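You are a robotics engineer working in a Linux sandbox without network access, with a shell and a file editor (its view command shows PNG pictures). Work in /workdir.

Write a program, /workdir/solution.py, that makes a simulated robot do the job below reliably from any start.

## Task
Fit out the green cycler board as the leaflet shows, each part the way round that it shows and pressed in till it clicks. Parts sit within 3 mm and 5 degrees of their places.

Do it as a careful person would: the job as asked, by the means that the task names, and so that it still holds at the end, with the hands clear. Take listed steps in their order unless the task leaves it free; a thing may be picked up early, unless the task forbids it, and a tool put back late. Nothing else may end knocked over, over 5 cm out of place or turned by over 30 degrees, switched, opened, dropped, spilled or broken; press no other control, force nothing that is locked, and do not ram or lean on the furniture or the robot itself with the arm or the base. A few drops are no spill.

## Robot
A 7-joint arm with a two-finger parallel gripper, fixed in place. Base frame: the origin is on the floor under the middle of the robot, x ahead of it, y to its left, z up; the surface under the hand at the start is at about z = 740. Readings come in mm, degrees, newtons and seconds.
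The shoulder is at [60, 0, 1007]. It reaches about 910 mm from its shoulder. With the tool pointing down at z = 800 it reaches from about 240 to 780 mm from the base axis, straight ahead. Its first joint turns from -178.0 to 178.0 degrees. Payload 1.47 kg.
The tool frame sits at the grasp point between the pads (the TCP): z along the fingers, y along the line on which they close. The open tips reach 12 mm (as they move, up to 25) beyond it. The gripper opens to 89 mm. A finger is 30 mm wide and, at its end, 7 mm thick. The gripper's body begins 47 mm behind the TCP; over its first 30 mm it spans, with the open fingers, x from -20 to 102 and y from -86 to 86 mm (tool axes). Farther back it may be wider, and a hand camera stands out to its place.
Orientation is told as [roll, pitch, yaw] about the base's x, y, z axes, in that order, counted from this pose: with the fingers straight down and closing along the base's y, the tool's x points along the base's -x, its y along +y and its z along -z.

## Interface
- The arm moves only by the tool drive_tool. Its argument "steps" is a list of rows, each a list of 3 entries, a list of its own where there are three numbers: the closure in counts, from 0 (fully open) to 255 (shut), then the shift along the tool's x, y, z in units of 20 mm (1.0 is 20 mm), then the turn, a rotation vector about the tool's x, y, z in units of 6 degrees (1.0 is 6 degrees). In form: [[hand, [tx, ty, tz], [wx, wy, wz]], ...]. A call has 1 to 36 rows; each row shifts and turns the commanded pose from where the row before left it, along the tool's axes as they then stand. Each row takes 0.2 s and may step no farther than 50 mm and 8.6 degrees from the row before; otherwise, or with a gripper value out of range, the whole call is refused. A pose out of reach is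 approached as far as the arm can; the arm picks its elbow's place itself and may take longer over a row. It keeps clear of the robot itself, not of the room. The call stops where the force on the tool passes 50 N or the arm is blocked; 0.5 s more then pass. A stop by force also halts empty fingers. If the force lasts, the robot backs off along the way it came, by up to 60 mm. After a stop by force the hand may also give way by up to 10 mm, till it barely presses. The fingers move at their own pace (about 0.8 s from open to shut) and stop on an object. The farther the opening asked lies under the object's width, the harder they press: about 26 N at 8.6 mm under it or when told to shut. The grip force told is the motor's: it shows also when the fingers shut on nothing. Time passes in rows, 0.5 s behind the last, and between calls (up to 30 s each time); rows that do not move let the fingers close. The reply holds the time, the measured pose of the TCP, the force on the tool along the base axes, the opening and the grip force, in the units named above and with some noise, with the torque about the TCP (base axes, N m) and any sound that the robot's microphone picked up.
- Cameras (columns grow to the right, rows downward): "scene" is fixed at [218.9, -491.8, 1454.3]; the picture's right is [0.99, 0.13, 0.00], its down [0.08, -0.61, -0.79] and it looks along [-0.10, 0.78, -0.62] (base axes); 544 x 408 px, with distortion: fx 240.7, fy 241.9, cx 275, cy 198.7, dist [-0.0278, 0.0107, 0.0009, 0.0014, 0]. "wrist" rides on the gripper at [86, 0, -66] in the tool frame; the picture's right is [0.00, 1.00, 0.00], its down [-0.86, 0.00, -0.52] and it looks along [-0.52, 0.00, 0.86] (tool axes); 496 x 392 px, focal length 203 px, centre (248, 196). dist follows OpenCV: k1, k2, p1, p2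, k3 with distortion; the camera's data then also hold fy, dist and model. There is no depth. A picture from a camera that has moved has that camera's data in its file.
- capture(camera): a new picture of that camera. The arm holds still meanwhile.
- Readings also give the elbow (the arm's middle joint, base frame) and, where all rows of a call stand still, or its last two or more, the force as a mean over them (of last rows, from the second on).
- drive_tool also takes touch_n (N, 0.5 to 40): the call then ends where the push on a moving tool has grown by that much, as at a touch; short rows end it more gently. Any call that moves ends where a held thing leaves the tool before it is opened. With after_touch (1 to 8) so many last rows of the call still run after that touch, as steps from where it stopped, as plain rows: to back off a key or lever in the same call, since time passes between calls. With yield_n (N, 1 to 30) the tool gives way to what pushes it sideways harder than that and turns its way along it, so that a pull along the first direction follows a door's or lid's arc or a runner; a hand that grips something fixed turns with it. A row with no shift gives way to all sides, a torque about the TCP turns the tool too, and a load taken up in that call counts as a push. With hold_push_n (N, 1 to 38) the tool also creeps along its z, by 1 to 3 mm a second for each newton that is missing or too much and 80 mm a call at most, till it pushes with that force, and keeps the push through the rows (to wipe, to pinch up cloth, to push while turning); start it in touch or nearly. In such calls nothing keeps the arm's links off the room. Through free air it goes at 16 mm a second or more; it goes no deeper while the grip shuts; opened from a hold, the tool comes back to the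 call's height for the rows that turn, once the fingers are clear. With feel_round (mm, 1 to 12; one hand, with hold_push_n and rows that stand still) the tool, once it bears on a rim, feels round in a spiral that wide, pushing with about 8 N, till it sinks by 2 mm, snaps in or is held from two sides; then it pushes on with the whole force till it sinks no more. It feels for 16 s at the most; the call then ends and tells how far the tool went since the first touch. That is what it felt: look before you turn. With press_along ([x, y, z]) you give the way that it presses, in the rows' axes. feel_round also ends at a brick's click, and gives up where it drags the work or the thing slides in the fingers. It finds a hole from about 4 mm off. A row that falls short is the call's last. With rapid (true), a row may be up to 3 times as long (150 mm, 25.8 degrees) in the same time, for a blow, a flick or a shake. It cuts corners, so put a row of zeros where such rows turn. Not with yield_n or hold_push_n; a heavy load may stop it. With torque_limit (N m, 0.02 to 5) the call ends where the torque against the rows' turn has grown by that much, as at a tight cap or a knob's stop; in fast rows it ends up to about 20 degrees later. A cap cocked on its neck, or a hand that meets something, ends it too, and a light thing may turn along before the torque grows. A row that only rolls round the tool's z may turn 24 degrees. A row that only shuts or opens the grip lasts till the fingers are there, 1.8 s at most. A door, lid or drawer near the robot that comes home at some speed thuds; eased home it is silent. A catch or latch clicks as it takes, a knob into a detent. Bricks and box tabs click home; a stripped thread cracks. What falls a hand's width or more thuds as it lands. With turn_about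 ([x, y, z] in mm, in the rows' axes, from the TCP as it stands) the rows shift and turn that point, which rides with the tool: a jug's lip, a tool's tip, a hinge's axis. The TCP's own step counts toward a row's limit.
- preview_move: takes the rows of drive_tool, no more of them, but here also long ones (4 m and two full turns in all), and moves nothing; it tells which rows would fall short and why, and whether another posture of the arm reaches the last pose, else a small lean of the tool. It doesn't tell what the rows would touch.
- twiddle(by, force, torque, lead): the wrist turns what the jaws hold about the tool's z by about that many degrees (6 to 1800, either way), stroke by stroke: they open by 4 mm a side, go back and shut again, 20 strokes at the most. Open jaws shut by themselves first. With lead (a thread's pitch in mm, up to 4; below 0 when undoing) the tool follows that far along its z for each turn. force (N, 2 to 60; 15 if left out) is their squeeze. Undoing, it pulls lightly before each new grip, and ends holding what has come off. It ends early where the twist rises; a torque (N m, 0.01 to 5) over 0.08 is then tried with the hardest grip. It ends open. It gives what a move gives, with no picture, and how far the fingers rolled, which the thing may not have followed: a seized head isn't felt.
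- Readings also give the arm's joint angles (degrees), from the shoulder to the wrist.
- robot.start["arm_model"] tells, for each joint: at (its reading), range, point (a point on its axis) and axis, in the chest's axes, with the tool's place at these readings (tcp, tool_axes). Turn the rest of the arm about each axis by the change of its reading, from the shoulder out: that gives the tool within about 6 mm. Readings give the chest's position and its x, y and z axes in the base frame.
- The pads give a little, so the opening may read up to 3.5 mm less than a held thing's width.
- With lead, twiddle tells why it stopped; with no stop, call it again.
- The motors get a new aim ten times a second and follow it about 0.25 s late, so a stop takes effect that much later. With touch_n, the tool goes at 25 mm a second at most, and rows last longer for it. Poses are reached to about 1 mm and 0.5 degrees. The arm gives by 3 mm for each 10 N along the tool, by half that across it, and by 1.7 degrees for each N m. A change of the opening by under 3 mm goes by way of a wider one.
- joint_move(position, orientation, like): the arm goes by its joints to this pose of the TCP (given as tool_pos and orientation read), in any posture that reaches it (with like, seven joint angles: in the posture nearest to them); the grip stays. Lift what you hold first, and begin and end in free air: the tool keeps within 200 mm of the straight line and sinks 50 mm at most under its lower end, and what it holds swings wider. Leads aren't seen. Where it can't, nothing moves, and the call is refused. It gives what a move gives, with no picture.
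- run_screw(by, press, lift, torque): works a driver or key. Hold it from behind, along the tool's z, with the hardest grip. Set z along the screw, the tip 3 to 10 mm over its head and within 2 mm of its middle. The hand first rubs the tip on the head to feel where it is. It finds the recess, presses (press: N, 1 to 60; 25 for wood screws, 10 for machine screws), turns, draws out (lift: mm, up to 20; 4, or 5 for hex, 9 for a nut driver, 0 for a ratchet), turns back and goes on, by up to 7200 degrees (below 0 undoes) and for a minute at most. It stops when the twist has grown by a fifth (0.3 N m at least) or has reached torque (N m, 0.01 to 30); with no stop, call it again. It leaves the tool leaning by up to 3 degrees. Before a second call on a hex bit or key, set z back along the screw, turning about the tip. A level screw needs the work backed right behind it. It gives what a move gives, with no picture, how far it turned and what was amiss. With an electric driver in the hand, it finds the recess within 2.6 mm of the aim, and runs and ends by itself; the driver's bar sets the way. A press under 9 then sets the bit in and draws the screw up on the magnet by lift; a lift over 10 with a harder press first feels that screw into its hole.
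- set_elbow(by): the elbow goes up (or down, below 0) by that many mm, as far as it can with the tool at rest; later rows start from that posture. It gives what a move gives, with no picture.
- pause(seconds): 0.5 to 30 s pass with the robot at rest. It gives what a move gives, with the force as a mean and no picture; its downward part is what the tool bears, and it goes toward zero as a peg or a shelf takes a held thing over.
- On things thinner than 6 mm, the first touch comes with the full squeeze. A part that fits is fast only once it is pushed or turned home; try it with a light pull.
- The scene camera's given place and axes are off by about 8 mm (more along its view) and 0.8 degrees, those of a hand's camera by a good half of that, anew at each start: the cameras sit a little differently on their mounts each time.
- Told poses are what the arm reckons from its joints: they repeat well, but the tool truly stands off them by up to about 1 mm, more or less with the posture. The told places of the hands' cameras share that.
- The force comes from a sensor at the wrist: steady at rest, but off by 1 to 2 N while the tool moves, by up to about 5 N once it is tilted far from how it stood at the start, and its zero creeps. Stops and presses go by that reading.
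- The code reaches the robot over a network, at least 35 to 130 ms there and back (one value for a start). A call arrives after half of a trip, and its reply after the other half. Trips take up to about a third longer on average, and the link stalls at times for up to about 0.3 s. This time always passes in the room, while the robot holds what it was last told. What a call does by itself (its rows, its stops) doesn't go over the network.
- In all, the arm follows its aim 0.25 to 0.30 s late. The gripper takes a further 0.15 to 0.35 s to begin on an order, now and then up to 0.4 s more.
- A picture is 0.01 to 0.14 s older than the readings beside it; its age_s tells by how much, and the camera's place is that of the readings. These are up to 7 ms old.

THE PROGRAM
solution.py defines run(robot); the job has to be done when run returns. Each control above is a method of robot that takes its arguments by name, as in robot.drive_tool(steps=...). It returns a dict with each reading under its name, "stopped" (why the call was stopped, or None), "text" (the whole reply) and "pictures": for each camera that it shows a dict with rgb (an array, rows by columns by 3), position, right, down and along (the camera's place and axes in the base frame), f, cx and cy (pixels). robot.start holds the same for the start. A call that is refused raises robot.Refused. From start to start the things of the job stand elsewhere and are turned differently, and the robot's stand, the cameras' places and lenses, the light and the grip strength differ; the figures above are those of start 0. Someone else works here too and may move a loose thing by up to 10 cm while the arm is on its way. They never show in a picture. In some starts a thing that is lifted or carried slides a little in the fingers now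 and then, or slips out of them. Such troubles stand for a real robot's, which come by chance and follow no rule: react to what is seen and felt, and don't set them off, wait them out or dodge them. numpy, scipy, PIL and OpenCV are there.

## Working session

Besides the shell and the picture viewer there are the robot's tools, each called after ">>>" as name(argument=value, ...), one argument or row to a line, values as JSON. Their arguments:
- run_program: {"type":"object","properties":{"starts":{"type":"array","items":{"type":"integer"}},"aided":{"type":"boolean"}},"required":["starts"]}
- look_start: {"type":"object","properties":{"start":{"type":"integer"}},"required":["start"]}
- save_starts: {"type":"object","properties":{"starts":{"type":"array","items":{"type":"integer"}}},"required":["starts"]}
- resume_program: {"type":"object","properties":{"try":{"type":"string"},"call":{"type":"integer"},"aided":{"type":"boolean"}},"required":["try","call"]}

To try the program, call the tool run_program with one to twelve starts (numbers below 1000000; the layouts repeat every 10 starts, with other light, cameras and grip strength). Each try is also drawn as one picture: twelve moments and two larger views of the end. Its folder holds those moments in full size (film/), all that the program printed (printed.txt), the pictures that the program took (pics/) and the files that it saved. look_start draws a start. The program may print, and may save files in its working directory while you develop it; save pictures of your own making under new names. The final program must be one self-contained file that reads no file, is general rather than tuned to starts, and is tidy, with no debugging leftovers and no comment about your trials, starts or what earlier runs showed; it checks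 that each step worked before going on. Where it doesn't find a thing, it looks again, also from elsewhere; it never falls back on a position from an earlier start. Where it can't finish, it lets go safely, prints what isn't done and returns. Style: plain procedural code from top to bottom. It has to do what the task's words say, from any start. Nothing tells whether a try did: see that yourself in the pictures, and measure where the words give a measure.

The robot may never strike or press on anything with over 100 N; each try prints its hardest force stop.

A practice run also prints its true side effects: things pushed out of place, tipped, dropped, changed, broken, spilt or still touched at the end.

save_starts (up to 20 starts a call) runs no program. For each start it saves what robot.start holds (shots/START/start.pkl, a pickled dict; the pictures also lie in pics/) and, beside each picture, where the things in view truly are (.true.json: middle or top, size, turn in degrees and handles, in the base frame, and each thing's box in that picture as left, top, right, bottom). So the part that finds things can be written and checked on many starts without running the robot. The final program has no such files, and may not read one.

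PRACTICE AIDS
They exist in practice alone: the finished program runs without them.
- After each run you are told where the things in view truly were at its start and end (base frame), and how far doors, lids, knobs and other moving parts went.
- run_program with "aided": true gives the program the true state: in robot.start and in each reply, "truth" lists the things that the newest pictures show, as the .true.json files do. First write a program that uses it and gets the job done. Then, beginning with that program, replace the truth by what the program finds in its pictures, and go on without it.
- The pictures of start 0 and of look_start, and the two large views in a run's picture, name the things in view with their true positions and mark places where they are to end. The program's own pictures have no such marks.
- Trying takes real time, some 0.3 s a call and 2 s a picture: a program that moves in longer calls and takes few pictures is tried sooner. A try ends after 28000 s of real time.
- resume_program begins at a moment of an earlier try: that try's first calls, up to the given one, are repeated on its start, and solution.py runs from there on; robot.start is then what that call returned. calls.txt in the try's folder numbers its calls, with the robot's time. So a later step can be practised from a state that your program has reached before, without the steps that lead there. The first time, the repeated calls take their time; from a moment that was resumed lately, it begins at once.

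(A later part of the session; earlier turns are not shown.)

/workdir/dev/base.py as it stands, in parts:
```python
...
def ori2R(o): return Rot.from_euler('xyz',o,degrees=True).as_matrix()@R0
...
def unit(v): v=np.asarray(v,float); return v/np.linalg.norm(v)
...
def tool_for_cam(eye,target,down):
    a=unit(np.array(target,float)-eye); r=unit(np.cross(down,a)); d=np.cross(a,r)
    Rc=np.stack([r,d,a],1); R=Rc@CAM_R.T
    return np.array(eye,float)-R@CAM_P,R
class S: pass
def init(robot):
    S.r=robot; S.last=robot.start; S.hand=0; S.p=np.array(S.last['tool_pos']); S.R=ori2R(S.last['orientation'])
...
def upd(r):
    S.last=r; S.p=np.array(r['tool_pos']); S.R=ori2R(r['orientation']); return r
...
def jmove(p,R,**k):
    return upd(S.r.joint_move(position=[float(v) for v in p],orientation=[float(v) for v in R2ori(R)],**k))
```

View /tmp/e6.png

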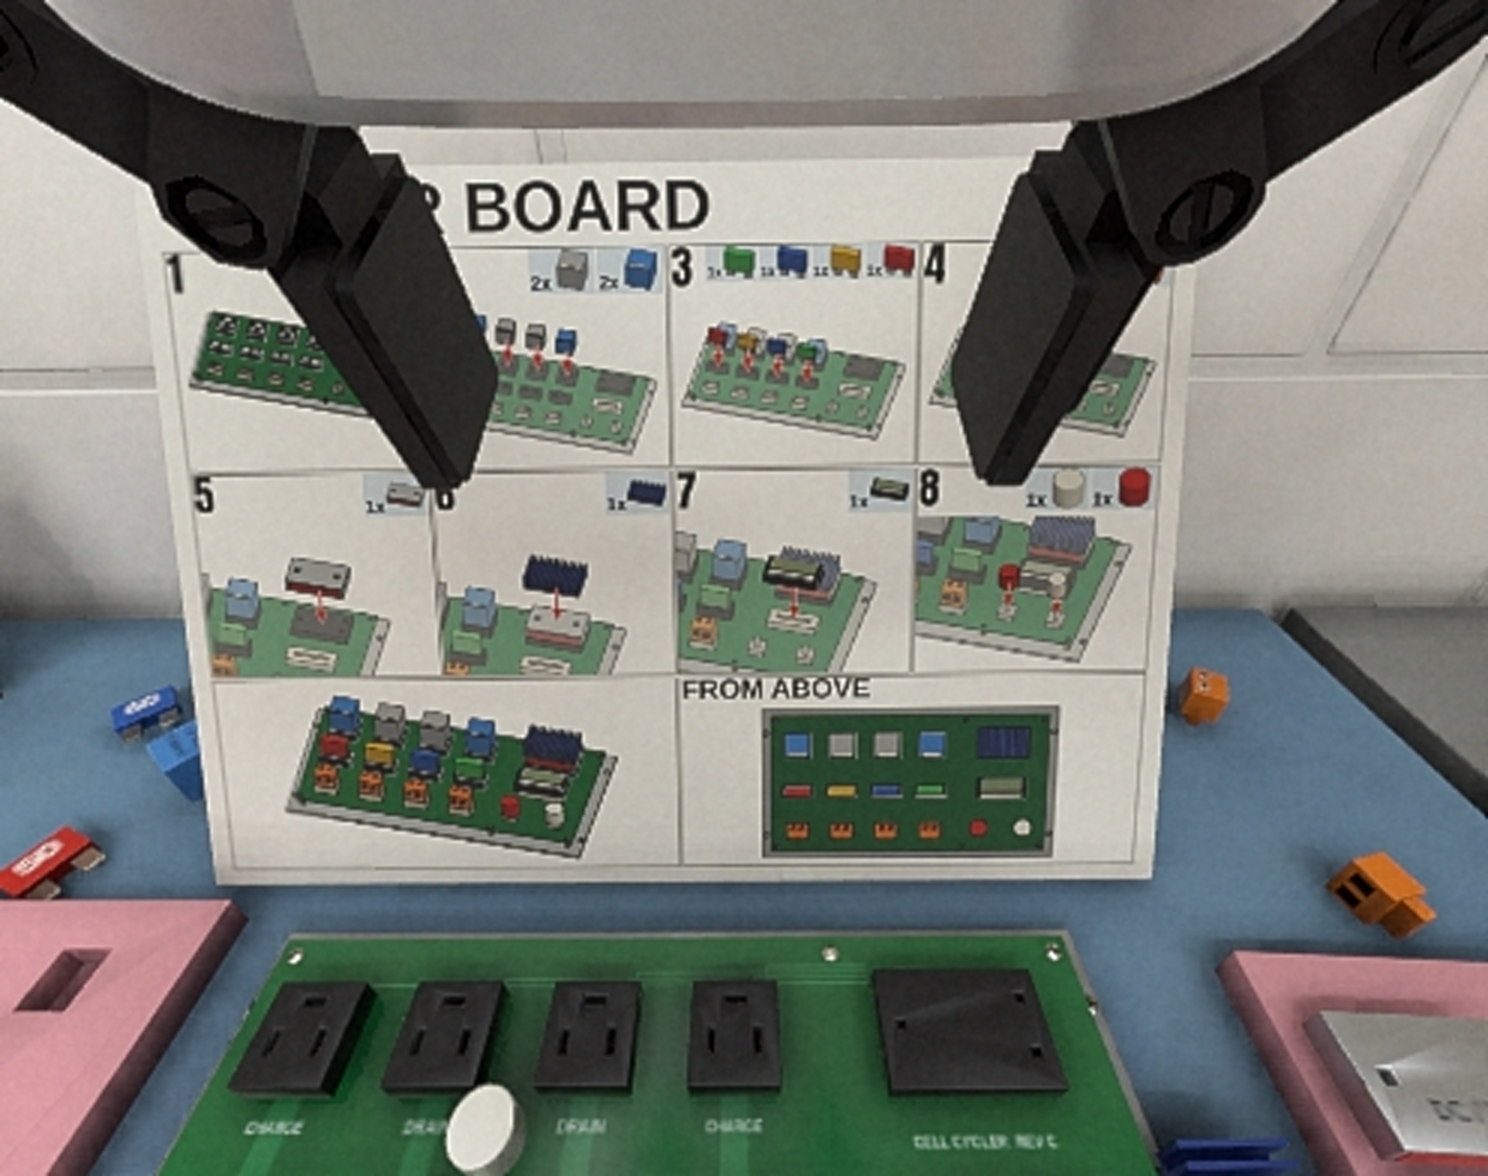

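View /tmp/e1.png

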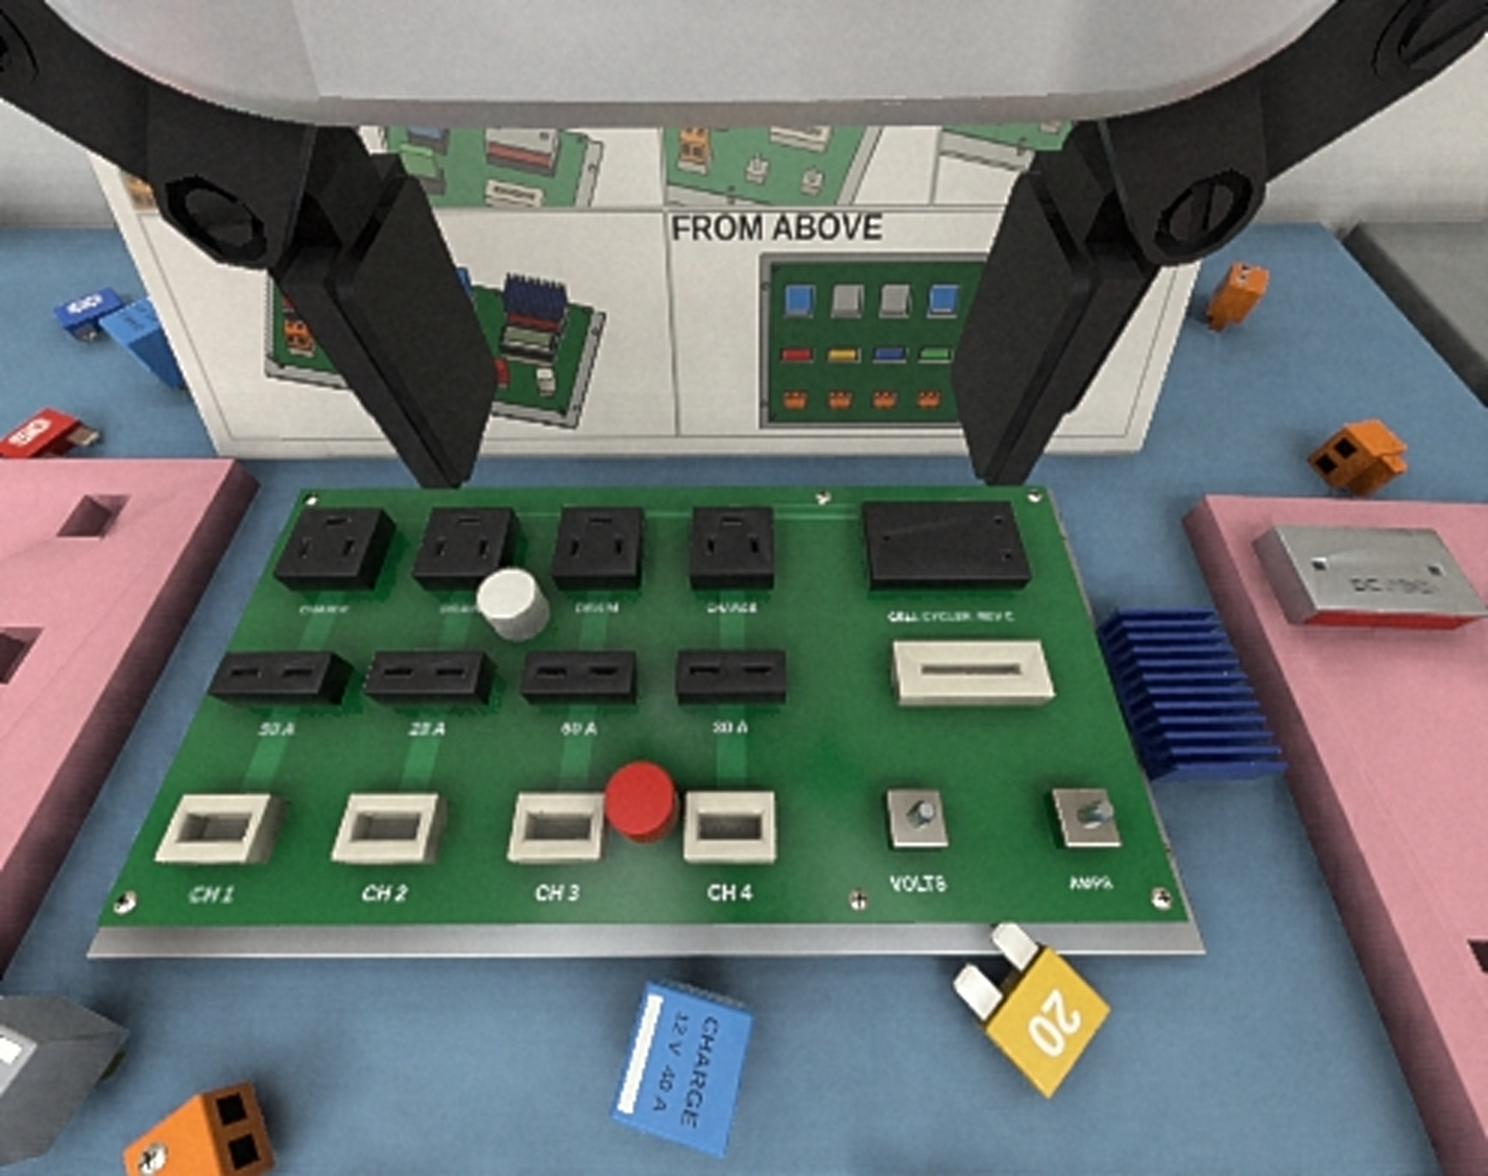

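View /tmp/e4.png

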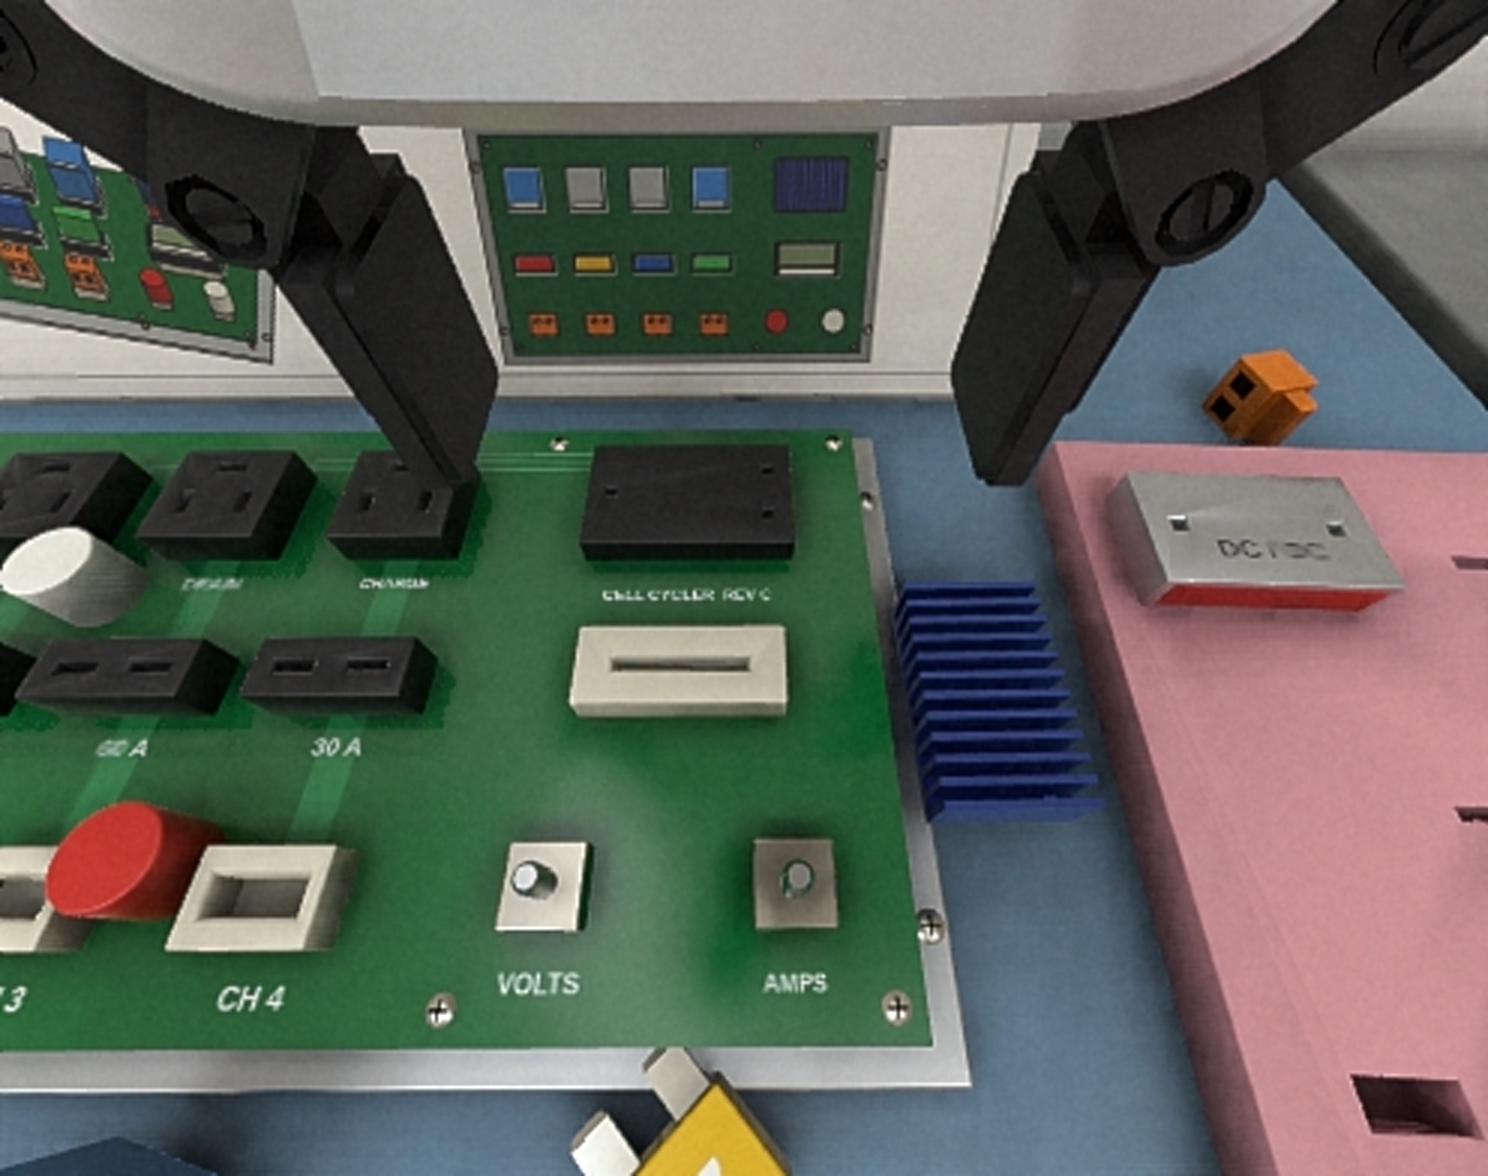

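View /workdir/runs/002_start0/film.png

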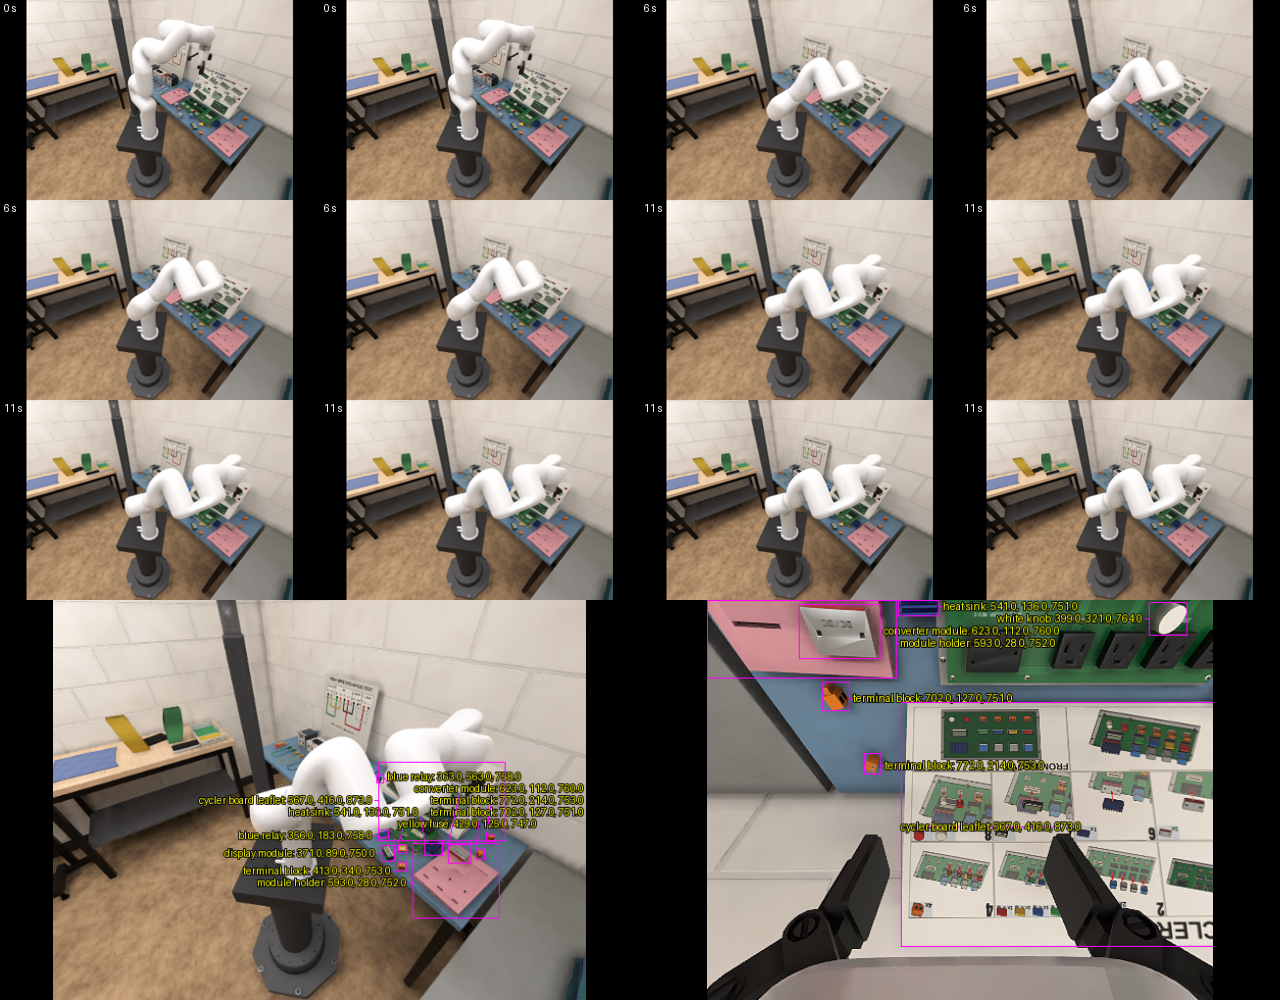

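```bash
cd /workdir
python3 -c "
import pickle,json,sys
sys.path.insert(0,'dev')
from base import *
np.set_printoptions(precision=3,suppress=True,linewidth=150)
for i in range(20):
    s=pickle.load(open(f'shots/{i}/start.pkl','rb'))
    R=ori2R(s['orientation']);p=np.array(s['tool_pos']);w=s['pictures']['wrist']
    print(i,R.T@(w['position']-p),R.T@w['along'],R.T@w['right'],w['f'],w['cx'],w['cy'],w.get('dist'),w['rgb'].shape,s['pictures']['scene']['position'],s['pictures']['scene']['f'],s['opening'])
"; python3 - <<'EOF'
import pickle
o=pickle.load(open('/workdir/runs/002_start0/out.pkl','rb'))
print(o[0]['text'],o[0]['taken'],{k:v for k,v in o[0]['pictures']['wrist'].items() if k!='rgb'})
EOF
```

```text
0 [ 85.9   0.2 -66.1] [-0.518  0.     0.855] [-0.     1.    -0.001] 202.8 248.0 196.0 None (392, 496, 3) [ 218.9 -491.8 1454.3] 240.7 88.9
1 [ 87.1     0.152 -66.3  ] [-0.517 -0.     0.856] [-0.001  1.    -0.   ] 202.8 248.0 196.0 None (392, 496, 3) [  55.7  644.9 1293.5] 274.1 88.8
2 [ 86.4    -0.916 -66.399] [-0.517  0.001  0.856] [-0.     1.    -0.001] 202.8 248.0 196.0 None (392, 496, 3) [ 225.1 -491.3 1297.8] 285.1 89.0
3 [ 86.686  -0.633 -66.153] [-0.517 -0.001  0.856] [-0.     1.     0.001] 202.8 248.0 196.0 None (392, 496, 3) [ 398.4  495.7 1451.2] 222.9 89.0
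4 [ 87.317   0.301 -66.25 ] [-0.517  0.     0.856] [-0.001  1.    -0.001] 202.8 248.0 196.0 None (392, 496, 3) [ 220.4 -640.5 1296.3] 252.0 88.8
5 [ 86.099   0.85  -66.   ] [-0.518  0.     0.856] [0.001 1.    0.   ] 202.8 248.0 196.0 None (392, 496, 3) [  56.5  498.5 1452.6] 279.6 88.7
6 [ 85.1   0.4 -63.2] [-0.518 -0.     0.856] [0.001 1.    0.001] 202.8 248.0 196.0 None (392, 496, 3) [ 225.6 -492.4 1456.1] 242.9 88.8
7 [ 86.502   1.049 -66.1  ] [-0.518  0.     0.856] [-0.     1.    -0.001] 202.8 248.0 196.0 None (392, 496, 3) [ 398.7 -642.1 1453.8] 276.1 88.8
8 [ 86.085   0.4   -66.25 ] [-0.517 -0.001  0.856] [0.    1.    0.001] 202.8 248.0 196.0 None (392, 496, 3) [ 221.2 -639.9 1298.1] 216.3 88.9
9 [ 86.4  -0.8 -66.3] [-0.517 -0.003  0.856] [-0.003  1.     0.001] 202.8 248.0 196.0 None (392, 496, 3) [  55.7  648.2 1452.1] 263.3 88.7
10 [ 87.5   0.1 -66.5] [-0.517  0.     0.856] [-0.001  1.    -0.001] 202.8 248.0 196.0 None (392, 496, 3) [ 222.  -493.6 1452.7] 238.0 88.8
11 [ 87.   -0.1 -66.2] [-0.517 -0.001  0.856] [0.001 1.    0.001] 202.8 248.0 196.0 None (392, 496, 3) [ 221.5  495.8 1291.2] 190.0 88.7
12 [ 86.    0.5 -66.4] [-0.518  0.002  0.856] [ 0.002  1.    -0.002] 202.8 248.0 196.0 None (392, 496, 3) [ 400.2 -640.8 1295.7] 262.4 88.7
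13 [ 86.9     0.483 -66.299] [-0.517  0.001  0.856] [0.001 1.    0.   ] 202.8 248.0 196.0 None (392, 496, 3) [  58.2  647.2 1454.9] 220.2 88.8
14 [ 85.8   0.1 -66.2] [-0.517 -0.001  0.856] [0.    1.    0.001] 202.8 248.0 196.0 None (392, 496, 3) [ 223.9 -641.4 1296.2] 242.1 89.0
15 [ 85.9  -0.9 -66.3] [-0.517  0.002  0.856] [ 0.001  1.    -0.002] 202.8 248.0 196.0 None (392, 496, 3) [ 219.5 -642.  1454. ] 243.6 88.8
16 [ 87.    0.1 -66.3] [-0.516 -0.001  0.856] [0.001 1.    0.002] 202.8 248.0 196.0 None (392, 496, 3) [ 222.5 -641.  1455.9] 274.6 88.8
17 [ 87.   -0.7 -66.3] [-0.516  0.001  0.856] [ 0.001  1.    -0.001] 202.8 248.0 196.0 None (392, 496, 3) [ 399.4  496.5 1450.8] 266.1 88.8
18 [ 87.116  -0.3   -66.148] [-0.517  0.001  0.856] [ 0.001  1.    -0.   ] 202.8 248.0 196.0 None (392, 496, 3) [ 225.   498.4 1451.7] 190.0 88.8
19 [ 86.3   0.6 -66.3] [-0.515  0.001  0.857] [0.001 1.    0.   ] 202.8 248.0 196.0 None (392, 496, 3) [ 222.4 -490.7 1296.6] 252.9 88.8
taken  {'position': array([ 337.7,  145.9, 1065.9]), 'right': array([-7.091e-01,  7.052e-01,  2.000e-04]), 'down': array([0.6035, 0.6069, 0.5171]), 'along': array([ 0.3646,  0.3668, -0.8559]), 'f': 202.8, 'cx': 248.0, 'cy': 196.0, 'age_s': 0.111}
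```

```bash
cd /workdir; cat > dev/kin.py <<'EOF'
def skew(a):
    return np.array([[0,-a[2],a[1]],[a[2],0,-a[0]],[-a[1],a[0],0.]])
def arm_setup(start):
    m=start['arm_model']; C=np.array(start['chest axes']).T; c=np.array(start['chest position'])
    S.q0=np.radians(m['at']); S.lim=np.radians(m['range']); S.pt=np.array(m['point'])@C.T+c
    S.ax=np.array([unit(C@a) for a in m['axis']]); S.tcp0=C@m['tcp']+c
    S.Rt0=Rot.from_matrix(C@np.array(m['tool_axes']).T).as_matrix()
    S.K=np.array([skew(a) for a in S.ax]); S.K2=S.K@S.K
def fk(q):
    d=q-S.q0; n=len(q); R=np.tile(np.eye(3),(n,1,1)); t=np.zeros((n,3)); P=[];A=[]
    for j in range(7):
        p=R@S.pt[j]+t; P.append(p); A.append(R@S.ax[j])
        R=R@(np.eye(3)+np.sin(d[:,j])[:,None,None]*S.K[j]+(1-np.cos(d[:,j]))[:,None,None]*S.K2[j]); t=p-R@S.pt[j]
    return R@S.tcp0+t,R@S.Rt0,np.stack(P,1),np.stack(A,1)
def ik(p,R):
    az=np.arctan2(p[1],p[0]-60)
    seeds=np.array([[az+s*-.6,0.0,s,1.8,0,1.3,r] for s in (0,-.6,.6) for r in (-2.2,0,2.2)])
    q=seeds.copy(); lo,hi=S.lim[:,0]+.2,S.lim[:,1]-.2
    for it in range(60):
        t,Rq,P,A=fk(q)
        e=np.concatenate([(p-t)/300,Rot.from_matrix(R@Rq.transpose(0,2,1)).as_rotvec()],1)
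        J=np.concatenate([np.cross(A,t[:,None]-P)/300,A],2).transpose(0,2,1)
        Ji=J.transpose(0,2,1)@np.linalg.inv(J@J.transpose(0,2,1)+1e-3*np.eye(6))
        g=np.zeros_like(q)
        if it<45:
            g[:,2]=-.2*q[:,2]; g[:,0]=-.2*(q[:,0]-az)
        dq=(Ji@(e-(J@g[...,None])[...,0])[...,None])[...,0]+g
        q=np.clip(q+dq*np.minimum(1,.5/np.abs(dq).max(1,keepdims=True).clip(1e-9)),lo,hi)
    ok=np.linalg.norm(e,axis=1)<3e-3
    if not ok.any(): return None
    c=np.where(ok,(q[:,0]-az)**2+.3*q[:,2]**2+.2*q[:,4]**2,1e9)
    return q[np.argmin(c)]
def go(p,R):
    q=ik(np.array(p,float),R)
    if q is None: print('no ik',p); return None
    try: r=jmove(p,R,like=[float(v) for v in np.degrees(q)])
    except S.r.Refused as e:
        print('refused',np.round(p),e); return None
    print('go',np.round(p),np.round(np.degrees(q)),r['joint angles'],np.round(S.p-p,1),r['t'],r['stopped'])
    return r
def look(cam='wrist'):
    r=upd(S.r.drive_tool(steps=[[int(S.hand),[0,0,0],[0,0,0]]]))
    c=S.r.capture(camera=cam); c['state']={k:v for k,v in r.items() if k not in('pictures','truth')}
    return c
EOF
cat dev/base.py dev/kin.py > solution.py; cat >> solution.py <<'EOF'
import time
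def run(robot):
    init(robot); arm_setup(robot.start)
    v=unit([1,1,0]); u=unit([1,-1,0]); z=np.array([0,0,1.])
    bc=np.array([440,250,750.])
    out=[]
    def Rd(yaw): return ori2R([0,0,yaw])
    t0=time.time()
    go(bc-v*60+z*250,Rd(-135)); out.append(look())
    for yaw,dv in ((-135,-110),(135,0),(-45,0),(80,0)):
        R=Rd(yaw)
        for du in (-110,0,110):
            for dv2 in (-50,30):
                tgt=bc+u*du+v*dv2
                p=tgt+z*85+R[:,0]*(-20)
                if go(p,R): out.append(look())
        go(bc-v*60+z*220,R)
        print(time.time()-t0)
    pickle.dump(out,open('out.pkl','wb'))
EOF
```

```text
(no output)
```

>>> run_program(
  starts=[10],
  aided=true,
)

```text
start 10: the program ran to its end; ended at 78 s after 79 calls; force stops 0; side effects: none; picture: runs/003_start10/film.png
truly, at the start (base frame, mm): blue relay middle [356.0, 183.0, 758.0], turned -150.0 degrees; red fuse middle [298.0, 560.0, 744.0], turned 23.0 degrees; terminal block middle [413.0, 34.0, 753.0], turned -2.0 degrees; grey relay middle [234.0, 299.0, 758.0], turned 116.0 degrees; yellow fuse middle [429.0, 125.0, 747.0], turned -2.0 degrees; terminal block middle [702.0, 127.0, 751.0], turned -126.0 degrees; grey relay middle [269.0, 182.0, 758.0], turned 54.0 degrees; blue fuse middle [343.0, 646.0, 744.0], turned 179.0 degrees; terminal block middle [772.0, 214.0, 753.0], turned 15.0 degrees; blue relay middle [363.0, 563.0, 758.0], turned 97.0 degrees; green fuse middle [78.0, 477.0, 744.0], turned -49.0 degrees; terminal block middle [259.0, 251.0, 753.0], turned 84.0 degrees; converter module middle [623.0, 112.0, 760.0], turned -48.0 degrees; display module middle [371.0, 89.0, 750.0], turned 111.0 degrees; red knob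 middle [387.0, 237.0, 764.0], turned 146.0 degrees; white knob middle [399.0, 321.0, 764.0], turned -23.0 degrees
truly, at the end (base frame, mm): blue relay middle [356.0, 183.0, 758.0], turned -150.0 degrees; red fuse middle [298.0, 560.0, 744.0], turned 23.0 degrees; terminal block middle [413.0, 34.0, 753.0], turned -2.0 degrees; grey relay middle [234.0, 299.0, 758.0], turned 116.0 degrees; yellow fuse middle [429.0, 125.0, 747.0], turned -2.0 degrees; terminal block middle [702.0, 127.0, 751.0], turned -126.0 degrees; grey relay middle [269.0, 182.0, 758.0], turned 54.0 degrees; blue fuse middle [343.0, 646.0, 744.0], turned 179.0 degrees; terminal block middle [772.0, 214.0, 753.0], turned 15.0 degrees; blue relay middle [363.0, 563.0, 758.0], turned 97.0 degrees; green fuse middle [78.0, 477.0, 744.0], turned -49.0 degrees; terminal block middle [259.0, 251.0, 753.0], turned 84.0 degrees; converter module middle [623.0, 112.0, 760.0], turned -48.0 degrees; display module middle [371.0, 89.0, 750.0], turned 111.0 degrees; red knob middle [387.0, 237.0, 764.0], turned 146.0 degrees; white knob middle [399.0, 321.0, 764.0], turned -23.0 degrees
91. 229. 835.] [ 35.  -0.  -0. 142.   0.  39.  80.] [39.5, -0.2, -4.9, 141.5, 0.2, 38.8, 79.4] [ 0.1 -0.7 -0.7] 27.9 None
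go [447. 285. 835.] [ 36.  13.  -0. 125.   0.  43.  81.] [40.0, 12.9, -3.6, 124.3, 1.2, 43.1, 80.5] [-0.1  0.2  0.2] 29.9 None
go [468. 151. 835.] [ 20.   5.  -0. 135.   0.  40.  65.] [20.2, 5.5, 0.2, 134.4, -0.1, 40.3, 65.5] [ 0.   1.  -0.4] 32.7 None
go [525. 208. 835.] [ 24.  17.  -0. 118.   0.  45.  69.] [22.6, 17.5, 1.6, 117.7, -0.7, 45.0, 69.6] [ 0.1 -0.2 -0.4] 35.5 None
go [398. 208. 970.] [ 32. -14.  -0. 131.   0.  63.  77.] [30.2, -14.0, 1.4, 131.1, 0.3, 62.9, 76.4] [-0.1  0.4  0.7] 37.9 None
27.532957077026367
go [341. 278. 835.] [ 45.  -1.   0. 143.   0.  39. -90.] [44.8, -1.3, 0.0, 142.7, 0.0, 38.7, -90.4] [-0.3  0.5 -0.2] 41.9 None
go [398. 335. 835.] [ 45.  12.   0. 126.   0.  42. -90.] [44.3, 12.0, 0.4, 125.6, -0.1, 42.6, -90.3] [ 0.3 -0.4 -0.1] 44.0 None
go [419. 201. 835.] [  29.    1.    0.  140.    0.   39. -106.] [34.3, 1.4, -5.0, 139.5, 0.1, 39.2, -106.0] [0.4 0.7 0.1] 46.8 None
go [475. 257. 835.] [  32.   14.    0.  123.    0.   43. -103.] [31.8, 14.1, -0.1, 122.6, -0.1, 43.5, -103.4] [ 0.5 -0.2 -0.3] 49.6 None
go [497. 123. 835.] [  16.    8.    0.  131.    0.   41. -119.] [14.9, 8.4, 0.9, 130.5, -0.3, 41.2, -119.1] [0.5 0.8 0.1] 52.5 None
go [553. 179. 835.] [  20.   20.    0.  114.    0.   46. -115.] [17.5, 20.0, 2.6, 114.0, -1.4, 46.2, -114.2] [0.3 0.  0.1] 55.3 None
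go [398. 208. 970.] [  32.  -14.    0.  131.    0.   63. -103.] [30.6, -14.1, 1.1, 131.3, 0.2, 62.7, -103.6] [-0.5  0.8  0.1] 57.7 None
40.765421628952026
go [330. 312. 835.] [ 49.   2.  -0. 139.   0.  39. 149.] [34.1, 1.6, 15.0, 139.4, -0.6, 39.0, 149.5] [-0.1 -0.5 -0.5] 63.4 None
go [387. 369. 835.] [ 48.  15.  -0. 122.   0.  43. 148.] [48.0, 14.8, 0.3, 121.7, 0.1, 43.7, 148.3] [ 0.5 -0.2 -0.1] 65.4 None
go [408. 234. 835.] [ 34.   3.  -0. 138.   0.  39. 134.] [38.8, 2.8, -4.8, 137.6, 0.6, 39.6, 133.6] [0.1 1.1 0.3] 68.2 None
go [465. 291. 835.] [ 36.  16.  -0. 121.   0.  44. 136.] [35.4, 15.7, 0.3, 120.4, 0.0, 44.1, 135.7] [-0.4  0.2 -0.4] 71.1 None
go [486. 157. 835.] [ 20.   8.  -0. 131.   0.  41. 120.] [25.3, 8.3, -5.2, 130.6, 1.4, 41.2, 119.2] [-0.2 -0.1  0.2] 73.2 None
go [542. 213. 835.] [ 24.  20.  -0. 114.   0.  46. 124.] [23.4, 20.4, 0.5, 113.4, -0.1, 46.4, 123.9] [-0.3  0.4  0.2] 75.3 None
go [398. 208. 970.] [ 32. -14.  -0. 131.   0.  63. 132.] [32.0, -14.2, -0.4, 131.1, 0.0, 62.8, 131.6] [ 0.1 -0.2  0.9] 77.7 None
55.17920994758606
```

```bash
cd /workdir; cat runs/003*/printed.txt | head -20
```

```text
go [ 398.  208. 1000.] [ 32. -15.  -0. 127.   0.  68. -13.] [30.9, -15.3, 0.6, 127.5, 0.2, 67.7, -13.5] [ 0.  -0.1 -0.5] 2.8 None
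go [313. 278. 835.] [ 48.  -5.  -0. 147.   0.  38.   3.] [47.2, -4.9, 0.7, 146.9, -0.1, 38.0, 2.9] [-0.5 -0.1  0. ] 5.1 None
go [369. 335. 835.] [ 47.   9.  -0. 130.   0.  41.   2.] [46.5, 8.7, 0.8, 130.1, -0.2, 41.2, 2.4] [0.2 0.3 0.4] 7.1 None
go [391. 201. 835.] [ 31.  -3.  -0. 145.   0.  38. -14.] [36.9, -3.0, -5.6, 144.7, -0.4, 38.1, -13.4] [-0.2  0.8 -0.4] 10.0 None
go [447. 257. 835.] [ 34.  10.  -0. 128.   0.  42. -11.] [32.7, 10.2, 0.9, 128.3, -0.2, 41.6, -11.3] [ 0.   0.2 -0.3] 12.8 None
go [468. 123. 835.] [ 17.   4.  -0. 136.   0.  40. -28.] [22.2, 3.8, -5.4, 136.6, 0.7, 39.5, -28.7] [ 0.   0.9 -0.1] 15.6 None
go [525. 179. 835.] [ 21.  16.  -0. 121.   0.  44. -24.] [20.5, 15.6, 0.7, 120.6, -0.2, 43.8, -23.7] [0.2 0.1 0.1] 18.4 None
go [398. 208. 970.] [ 32. -14.  -0. 131.   0.  63. -13.] [30.5, -14.2, 1.1, 131.4, 0.3, 62.6, -13.6] [-0.4  0.4 -0.1] 20.9 None
14.6674325466156
go [313. 307. 835.] [ 50.  -1.  -0. 142.   0.  39.  95.] [38.0, -1.0, 12.6, 142.4, 0.4, 38.7, 95.2] [-0.2  0.  -0.2] 23.8 None
go [369. 363. 835.] [ 50.  12.  -0. 125.   0.  42.  95.] [48.8, 12.3, 0.7, 125.2, -0.1, 42.8, 94.6] [ 0.5 -0.1  0.1] 25.9 None
go [391. 229. 835.] [ 35.  -0.  -0. 142.   0.  39.  80.] [39.5, -0.2, -4.9, 141.5, 0.2, 38.8, 79.4] [ 0.1 -0.7 -0.7] 27.9 None
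go [447. 285. 835.] [ 36.  13.  -0. 125.   0.  43.  81.] [40.0, 12.9, -3.6, 124.3, 1.2, 43.1, 80.5] [-0.1  0.2  0.2] 29.9 None
go [468. 151. 835.] [ 20.   5.  -0. 135.   0.  40.  65.] [20.2, 5.5, 0.2, 134.4, -0.1, 40.3, 65.5] [ 0.   1.  -0.4] 32.7 None
go [525. 208. 835.] [ 24.  17.  -0. 118.   0.  45.  69.] [22.6, 17.5, 1.6, 117.7, -0.7, 45.0, 69.6] [ 0.1 -0.2 -0.4] 35.5 None
go [398. 208. 970.] [ 32. -14.  -0. 131.   0.  63.  77.] [30.2, -14.0, 1.4, 131.1, 0.3, 62.9, 76.4] [-0.1  0.4  0.7] 37.9 None
27.532957077026367
go [341. 278. 835.] [ 45.  -1.   0. 143.   0.  39. -90.] [44.8, -1.3, 0.0, 142.7, 0.0, 38.7, -90.4] [-0.3  0.5 -0.2] 41.9 None
go [398. 335. 835.] [ 45.  12.   0. 126.   0.  42. -90.] [44.3, 12.0, 0.4, 125.6, -0.1, 42.6, -90.3] [ 0.3 -0.4 -0.1] 44.0 None
go [419. 201. 835.] [  29.    1.    0.  140.    0.   39. -106.] [34.3, 1.4, -5.0, 139.5, 0.1, 39.2, -106.0] [0.4 0.7 0.1] 46.8 None
```

```bash
cd /workdir; cat > dev/util.py <<'EOF'
import sys; sys.path.insert(0,'/workdir/dev')
from base import *
np.set_printoptions(precision=2,suppress=True,linewidth=170)
def campose(c,he=np.zeros(6)):
    w=c['pictures']['wrist']; R=np.stack([w['right'],w['down'],w['along']],1); R=Rot.from_matrix(R).as_matrix()
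    return R@Rot.from_rotvec(he[3:]).as_matrix(), np.array(w['position'])+R@he[:3]
def proj(P,R,t,f=202.8):
    q=(P-t)@R; return q[...,:2]/q[...,2:]*f+np.array([248-.5,196-.5]),q[...,2]
def ortho(c,org,ax,ay,xr,yr,res,he=np.zeros(6)):
    R,t=campose(c,he); X,Y=np.meshgrid(np.arange(*xr,res),np.arange(yr[1],yr[0],-res))
    uv,d=proj(org+X[...,None]*ax+Y[...,None]*ay,R,t); uv[d<1]=-10
    return cv2.remap(c['pictures']['wrist']['rgb'],uv[...,0].astype('f4'),uv[...,1].astype('f4'),cv2.INTER_CUBIC)
def save(n,im): cv2.imwrite(f'/tmp/{n}.png',np.ascontiguousarray(im[:,:,::-1]))
def grid(ims,nc):
    ims=list(ims)
    while len(ims)%nc: ims.append(ims[0]*0)
    return np.vstack([np.hstack(ims[i:i+nc]) for i in range(0,len(ims),nc)])
EOF
cat > /tmp/a.py <<'EOF'
import sys; sys.path.insert(0,'/workdir/dev')
from util import *
from scipy.optimize import least_squares
o=pickle.load(open('runs/003_start10/out.pkl','rb'))
v=unit([1,1,0]); u=unit([1,-1,0]); org=np.array([440,250,756.])
res=.5
sift=cv2.SIFT_create(contrastThreshold=.02)
F=[]
for c in o:
    im=ortho(c,org,u,v,(-300,300),(-200,150),res)
    k,d=sift.detectAndCompute(cv2.cvtColor(im,cv2.COLOR_RGB2GRAY),None)
    xy=np.array([kk.pt for kk in k]); P=org+(xy[:,:1]*res-300)*u+(150-xy[:,1:]*res)*v
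    R,t=campose(c); uv,dd=proj(P,R,t); ok=(uv[:,1]<225)&(uv.min(1)>5)&(uv[:,0]<490)
    F.append((P[ok],uv[ok],d[ok]))
M=[]
for i in range(len(o)):
    for j in range(i):
        D=np.linalg.norm(F[i][2][:,None]-F[j][2][None],axis=2); G=np.linalg.norm(F[i][0][:,None]-F[j][0][None],axis=2)
        D[G>12]=1e4; b=D.argmin(1); ok=(D.min(1)<200)&(D.argmin(0)[b]==np.arange(len(b)))
        for a in np.where(ok)[0]: M.append((i,j,*F[i][1][a],*F[j][1][b[a]]))
M=np.array(M); print(len(M)); I=M[:,0].astype(int);J=M[:,1].astype(int)
def rays(he,idx,uv,x):
    C=[campose(c,he) for c in o]; R=np.array([c[0] for c in C])[idx]; t=np.array([c[1] for c in C])[idx]
    n=(uv-[247.5,195.5])/(202.8*(1+x[0])); n=n*(1+x[1]*(n**2).sum(1,keepdims=True))
    d=np.einsum('nij,nj->ni',R,np.c_[n,np.ones(len(n))]); return t,d/np.linalg.norm(d,axis=1,keepdims=True)
def f(x,full=False):
    ex=x[6:] if len(x)>6 else [0,0]
    t1,d1=rays(x[:6],I,M[:,2:4],ex);t2,d2=rays(x[:6],J,M[:,4:6],ex); n=np.cross(d1,d2); s=np.linalg.norm(n,axis=1); n/=s[:,None]
    if full:
        a=np.einsum('ni,ni->n',np.cross(t2-t1,d2),n)/s; return t1+a[:,None]*d1,s
    return ((t2-t1)*n).sum(1)
for n in (6,8):
  r=least_squares(f,np.zeros(n),loss='cauchy',f_scale=.3,x_scale=[1,1,1,.01,.01,.01,.01,.01][:n])
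  print(r.x[:3],np.degrees(r.x[3:6]),r.x[6:]*100,np.median(np.abs(r.fun)))
  P,s=f(r.x,True); ok=(s>.4)&(np.abs(r.fun)<.4); h,e=np.histogram(P[ok,2],np.arange(735,780,1.)); print(list(zip(e.astype(int).tolist(),h.tolist())))
  if n==6: np.save('/tmp/he10.npy',r.x)
EOF
python3 /tmp/a.py
```

```text
7518
[-2.11  5.24 -8.54] [-0.14  0.49 -0.36] [] 0.5985464687416591
[(735, 0), (736, 0), (737, 0), (738, 0), (739, 0), (740, 0), (741, 0), (742, 0), (743, 0), (744, 2), (745, 0), (746, 0), (747, 0), (748, 3), (749, 5), (750, 8), (751, 5), (752, 5), (753, 16), (754, 16), (755, 20), (756, 22), (757, 25), (758, 26), (759, 24), (760, 48), (761, 25), (762, 54), (763, 159), (764, 28), (765, 15), (766, 78), (767, 511), (768, 72), (769, 38), (770, 22), (771, 23), (772, 59), (773, 39), (774, 54), (775, 174), (776, 195), (777, 157), (778, 49)]
[-2.11  4.93 -8.01] [-0.14  0.49 -0.36] [-0.    0.03] 0.5961253037786542
[(735, 0), (736, 0), (737, 0), (738, 0), (739, 0), (740, 0), (741, 0), (742, 0), (743, 2), (744, 0), (745, 0), (746, 0), (747, 3), (748, 2), (749, 11), (750, 4), (751, 2), (752, 14), (753, 13), (754, 21), (755, 18), (756, 25), (757, 25), (758, 21), (759, 34), (760, 42), (761, 38), (762, 122), (763, 82), (764, 12), (765, 28), (766, 323), (767, 304), (768, 31), (769, 31), (770, 27), (771, 29), (772, 55), (773, 40), (774, 108), (775, 229), (776, 179), (777, 76), (778, 40)]
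```

```bash
cd /workdir; cat > /tmp/b.py <<'EOF'
import sys; sys.path.insert(0,'/workdir/dev')
from util import *
o=pickle.load(open('runs/003_start10/out.pkl','rb'))
he=np.load('/tmp/he10.npy'); he[:3]+=np.array([0,-.518,.855])*11.4
np.save('/tmp/he10b.npy',he)
v=unit([1,1,0]); u=unit([1,-1,0])
out=[]
for z in (756,764.5):
    org=np.array([440,250,z]); res=.25; xr=(-200,160); yr=(-90,110)
    X,Y=np.meshgrid(np.arange(*xr,res),np.arange(yr[1],yr[0],-res)); P=org+X[...,None]*u+Y[...,None]*v
    acc=0;W=0
    for c in o[1:]:
        R,t=campose(c,he); uv,d=proj(P,R,t)
        ok=(uv[...,1]<225)&(uv.min(-1)>2)&(uv[...,0]<493)&(d>1)
        dirv=(P-t); n=np.linalg.norm(dirv,axis=-1)
        w=ok*(-dirv[...,2]/n)**20
        acc=acc+ortho(c,org,u,v,xr,yr,res,he)*w[...,None]; W=W+w
    im=(acc/(W[...,None]+1e-12))
    im=(255*(im/255).clip(0,1)**.6).astype('u1')
    for x in range(xr[0],xr[1],20):
        cv2.putText(im,str(x),(int((x-xr[0])/res),12),0,.4,(255,255,0),1); cv2.line(im,(int((x-xr[0])/res),14),(int((x-xr[0])/res),24),(255,255,0))
    for y in range(-80,yr[1],20):
        cv2.putText(im,str(y),(14,int((yr[1]-y)/res)),0,.4,(255,255,0),1); cv2.line(im,(0,int((yr[1]-y)/res)),(12,int((yr[1]-y)/res)),(255,255,0))
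    out.append(im)
save('o',out[1]); save('o0',out[0])
EOF
python3 /tmp/b.py
```

```text
(no output)
```

View /tmp/o.png

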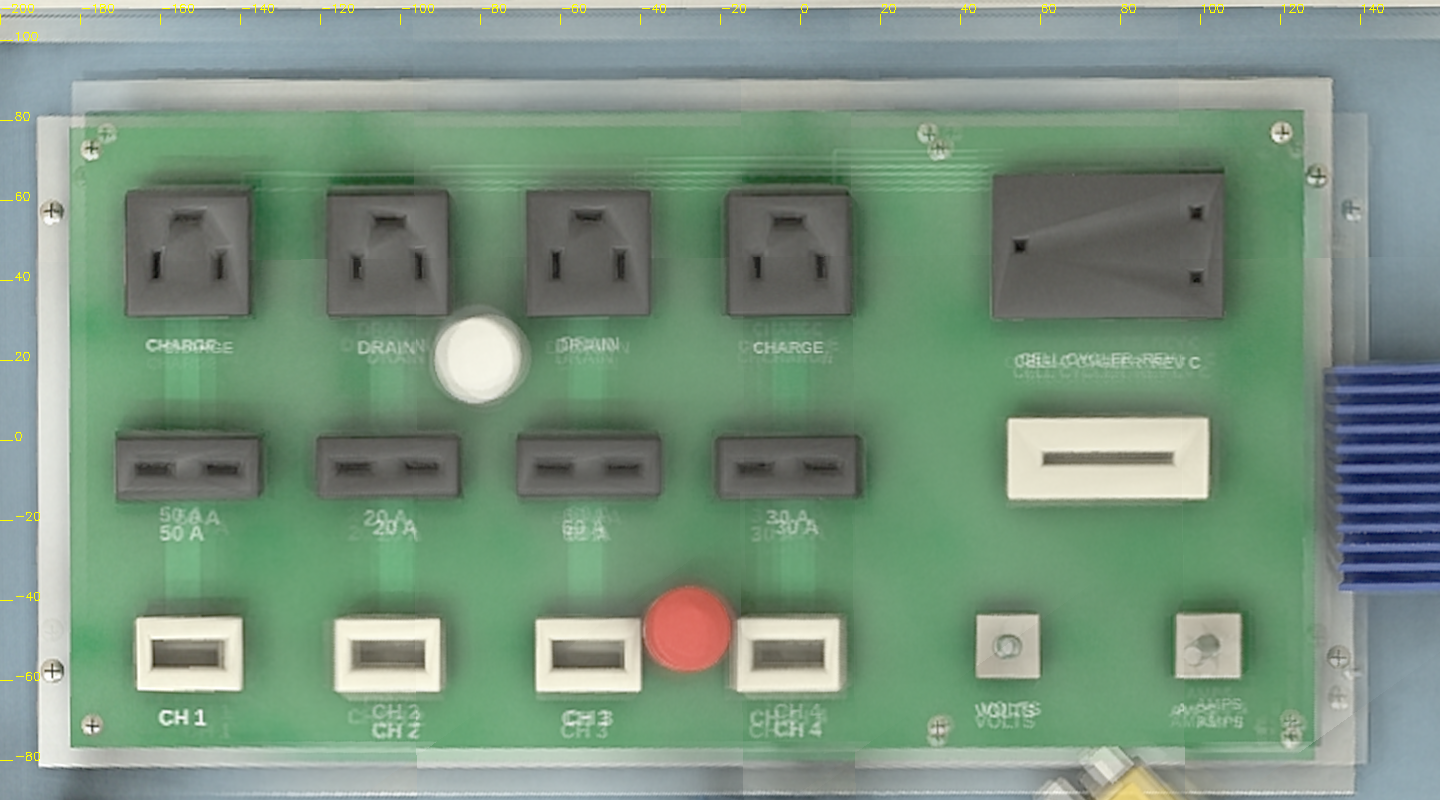

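```bash
cd /workdir; cat dev/base.py dev/kin.py > solution.py; cat >> solution.py <<'EOF'
def run(robot):
    init(robot); arm_setup(robot.start)
    v=unit([1,1,0]); u=unit([1,-1,0]); z=np.array([0,0,1.])
    out=[{k:x for k,x in robot.start.items()}]
    def view(cu,cv,h,d,lean):
        eye=u*cu+v*cv+z*(740+h)
        a=-z*np.cos(np.radians(lean))+d*np.sin(np.radians(lean))
        p,R=tool_for_cam(eye,eye+a,d)
        if go(p,R): out.append(look())
    for cu in (-380,-200,0,200,380): view(cu,490,310,u,25)
    view(480,450,300,u,40)
    for cu in (560,400,200,0,-200): view(cu,470,310,-u,25)
    view(110,600,330,-v,15)
    pickle.dump(out,open('out.pkl','wb'))
EOF
```

```text
(no output)
```

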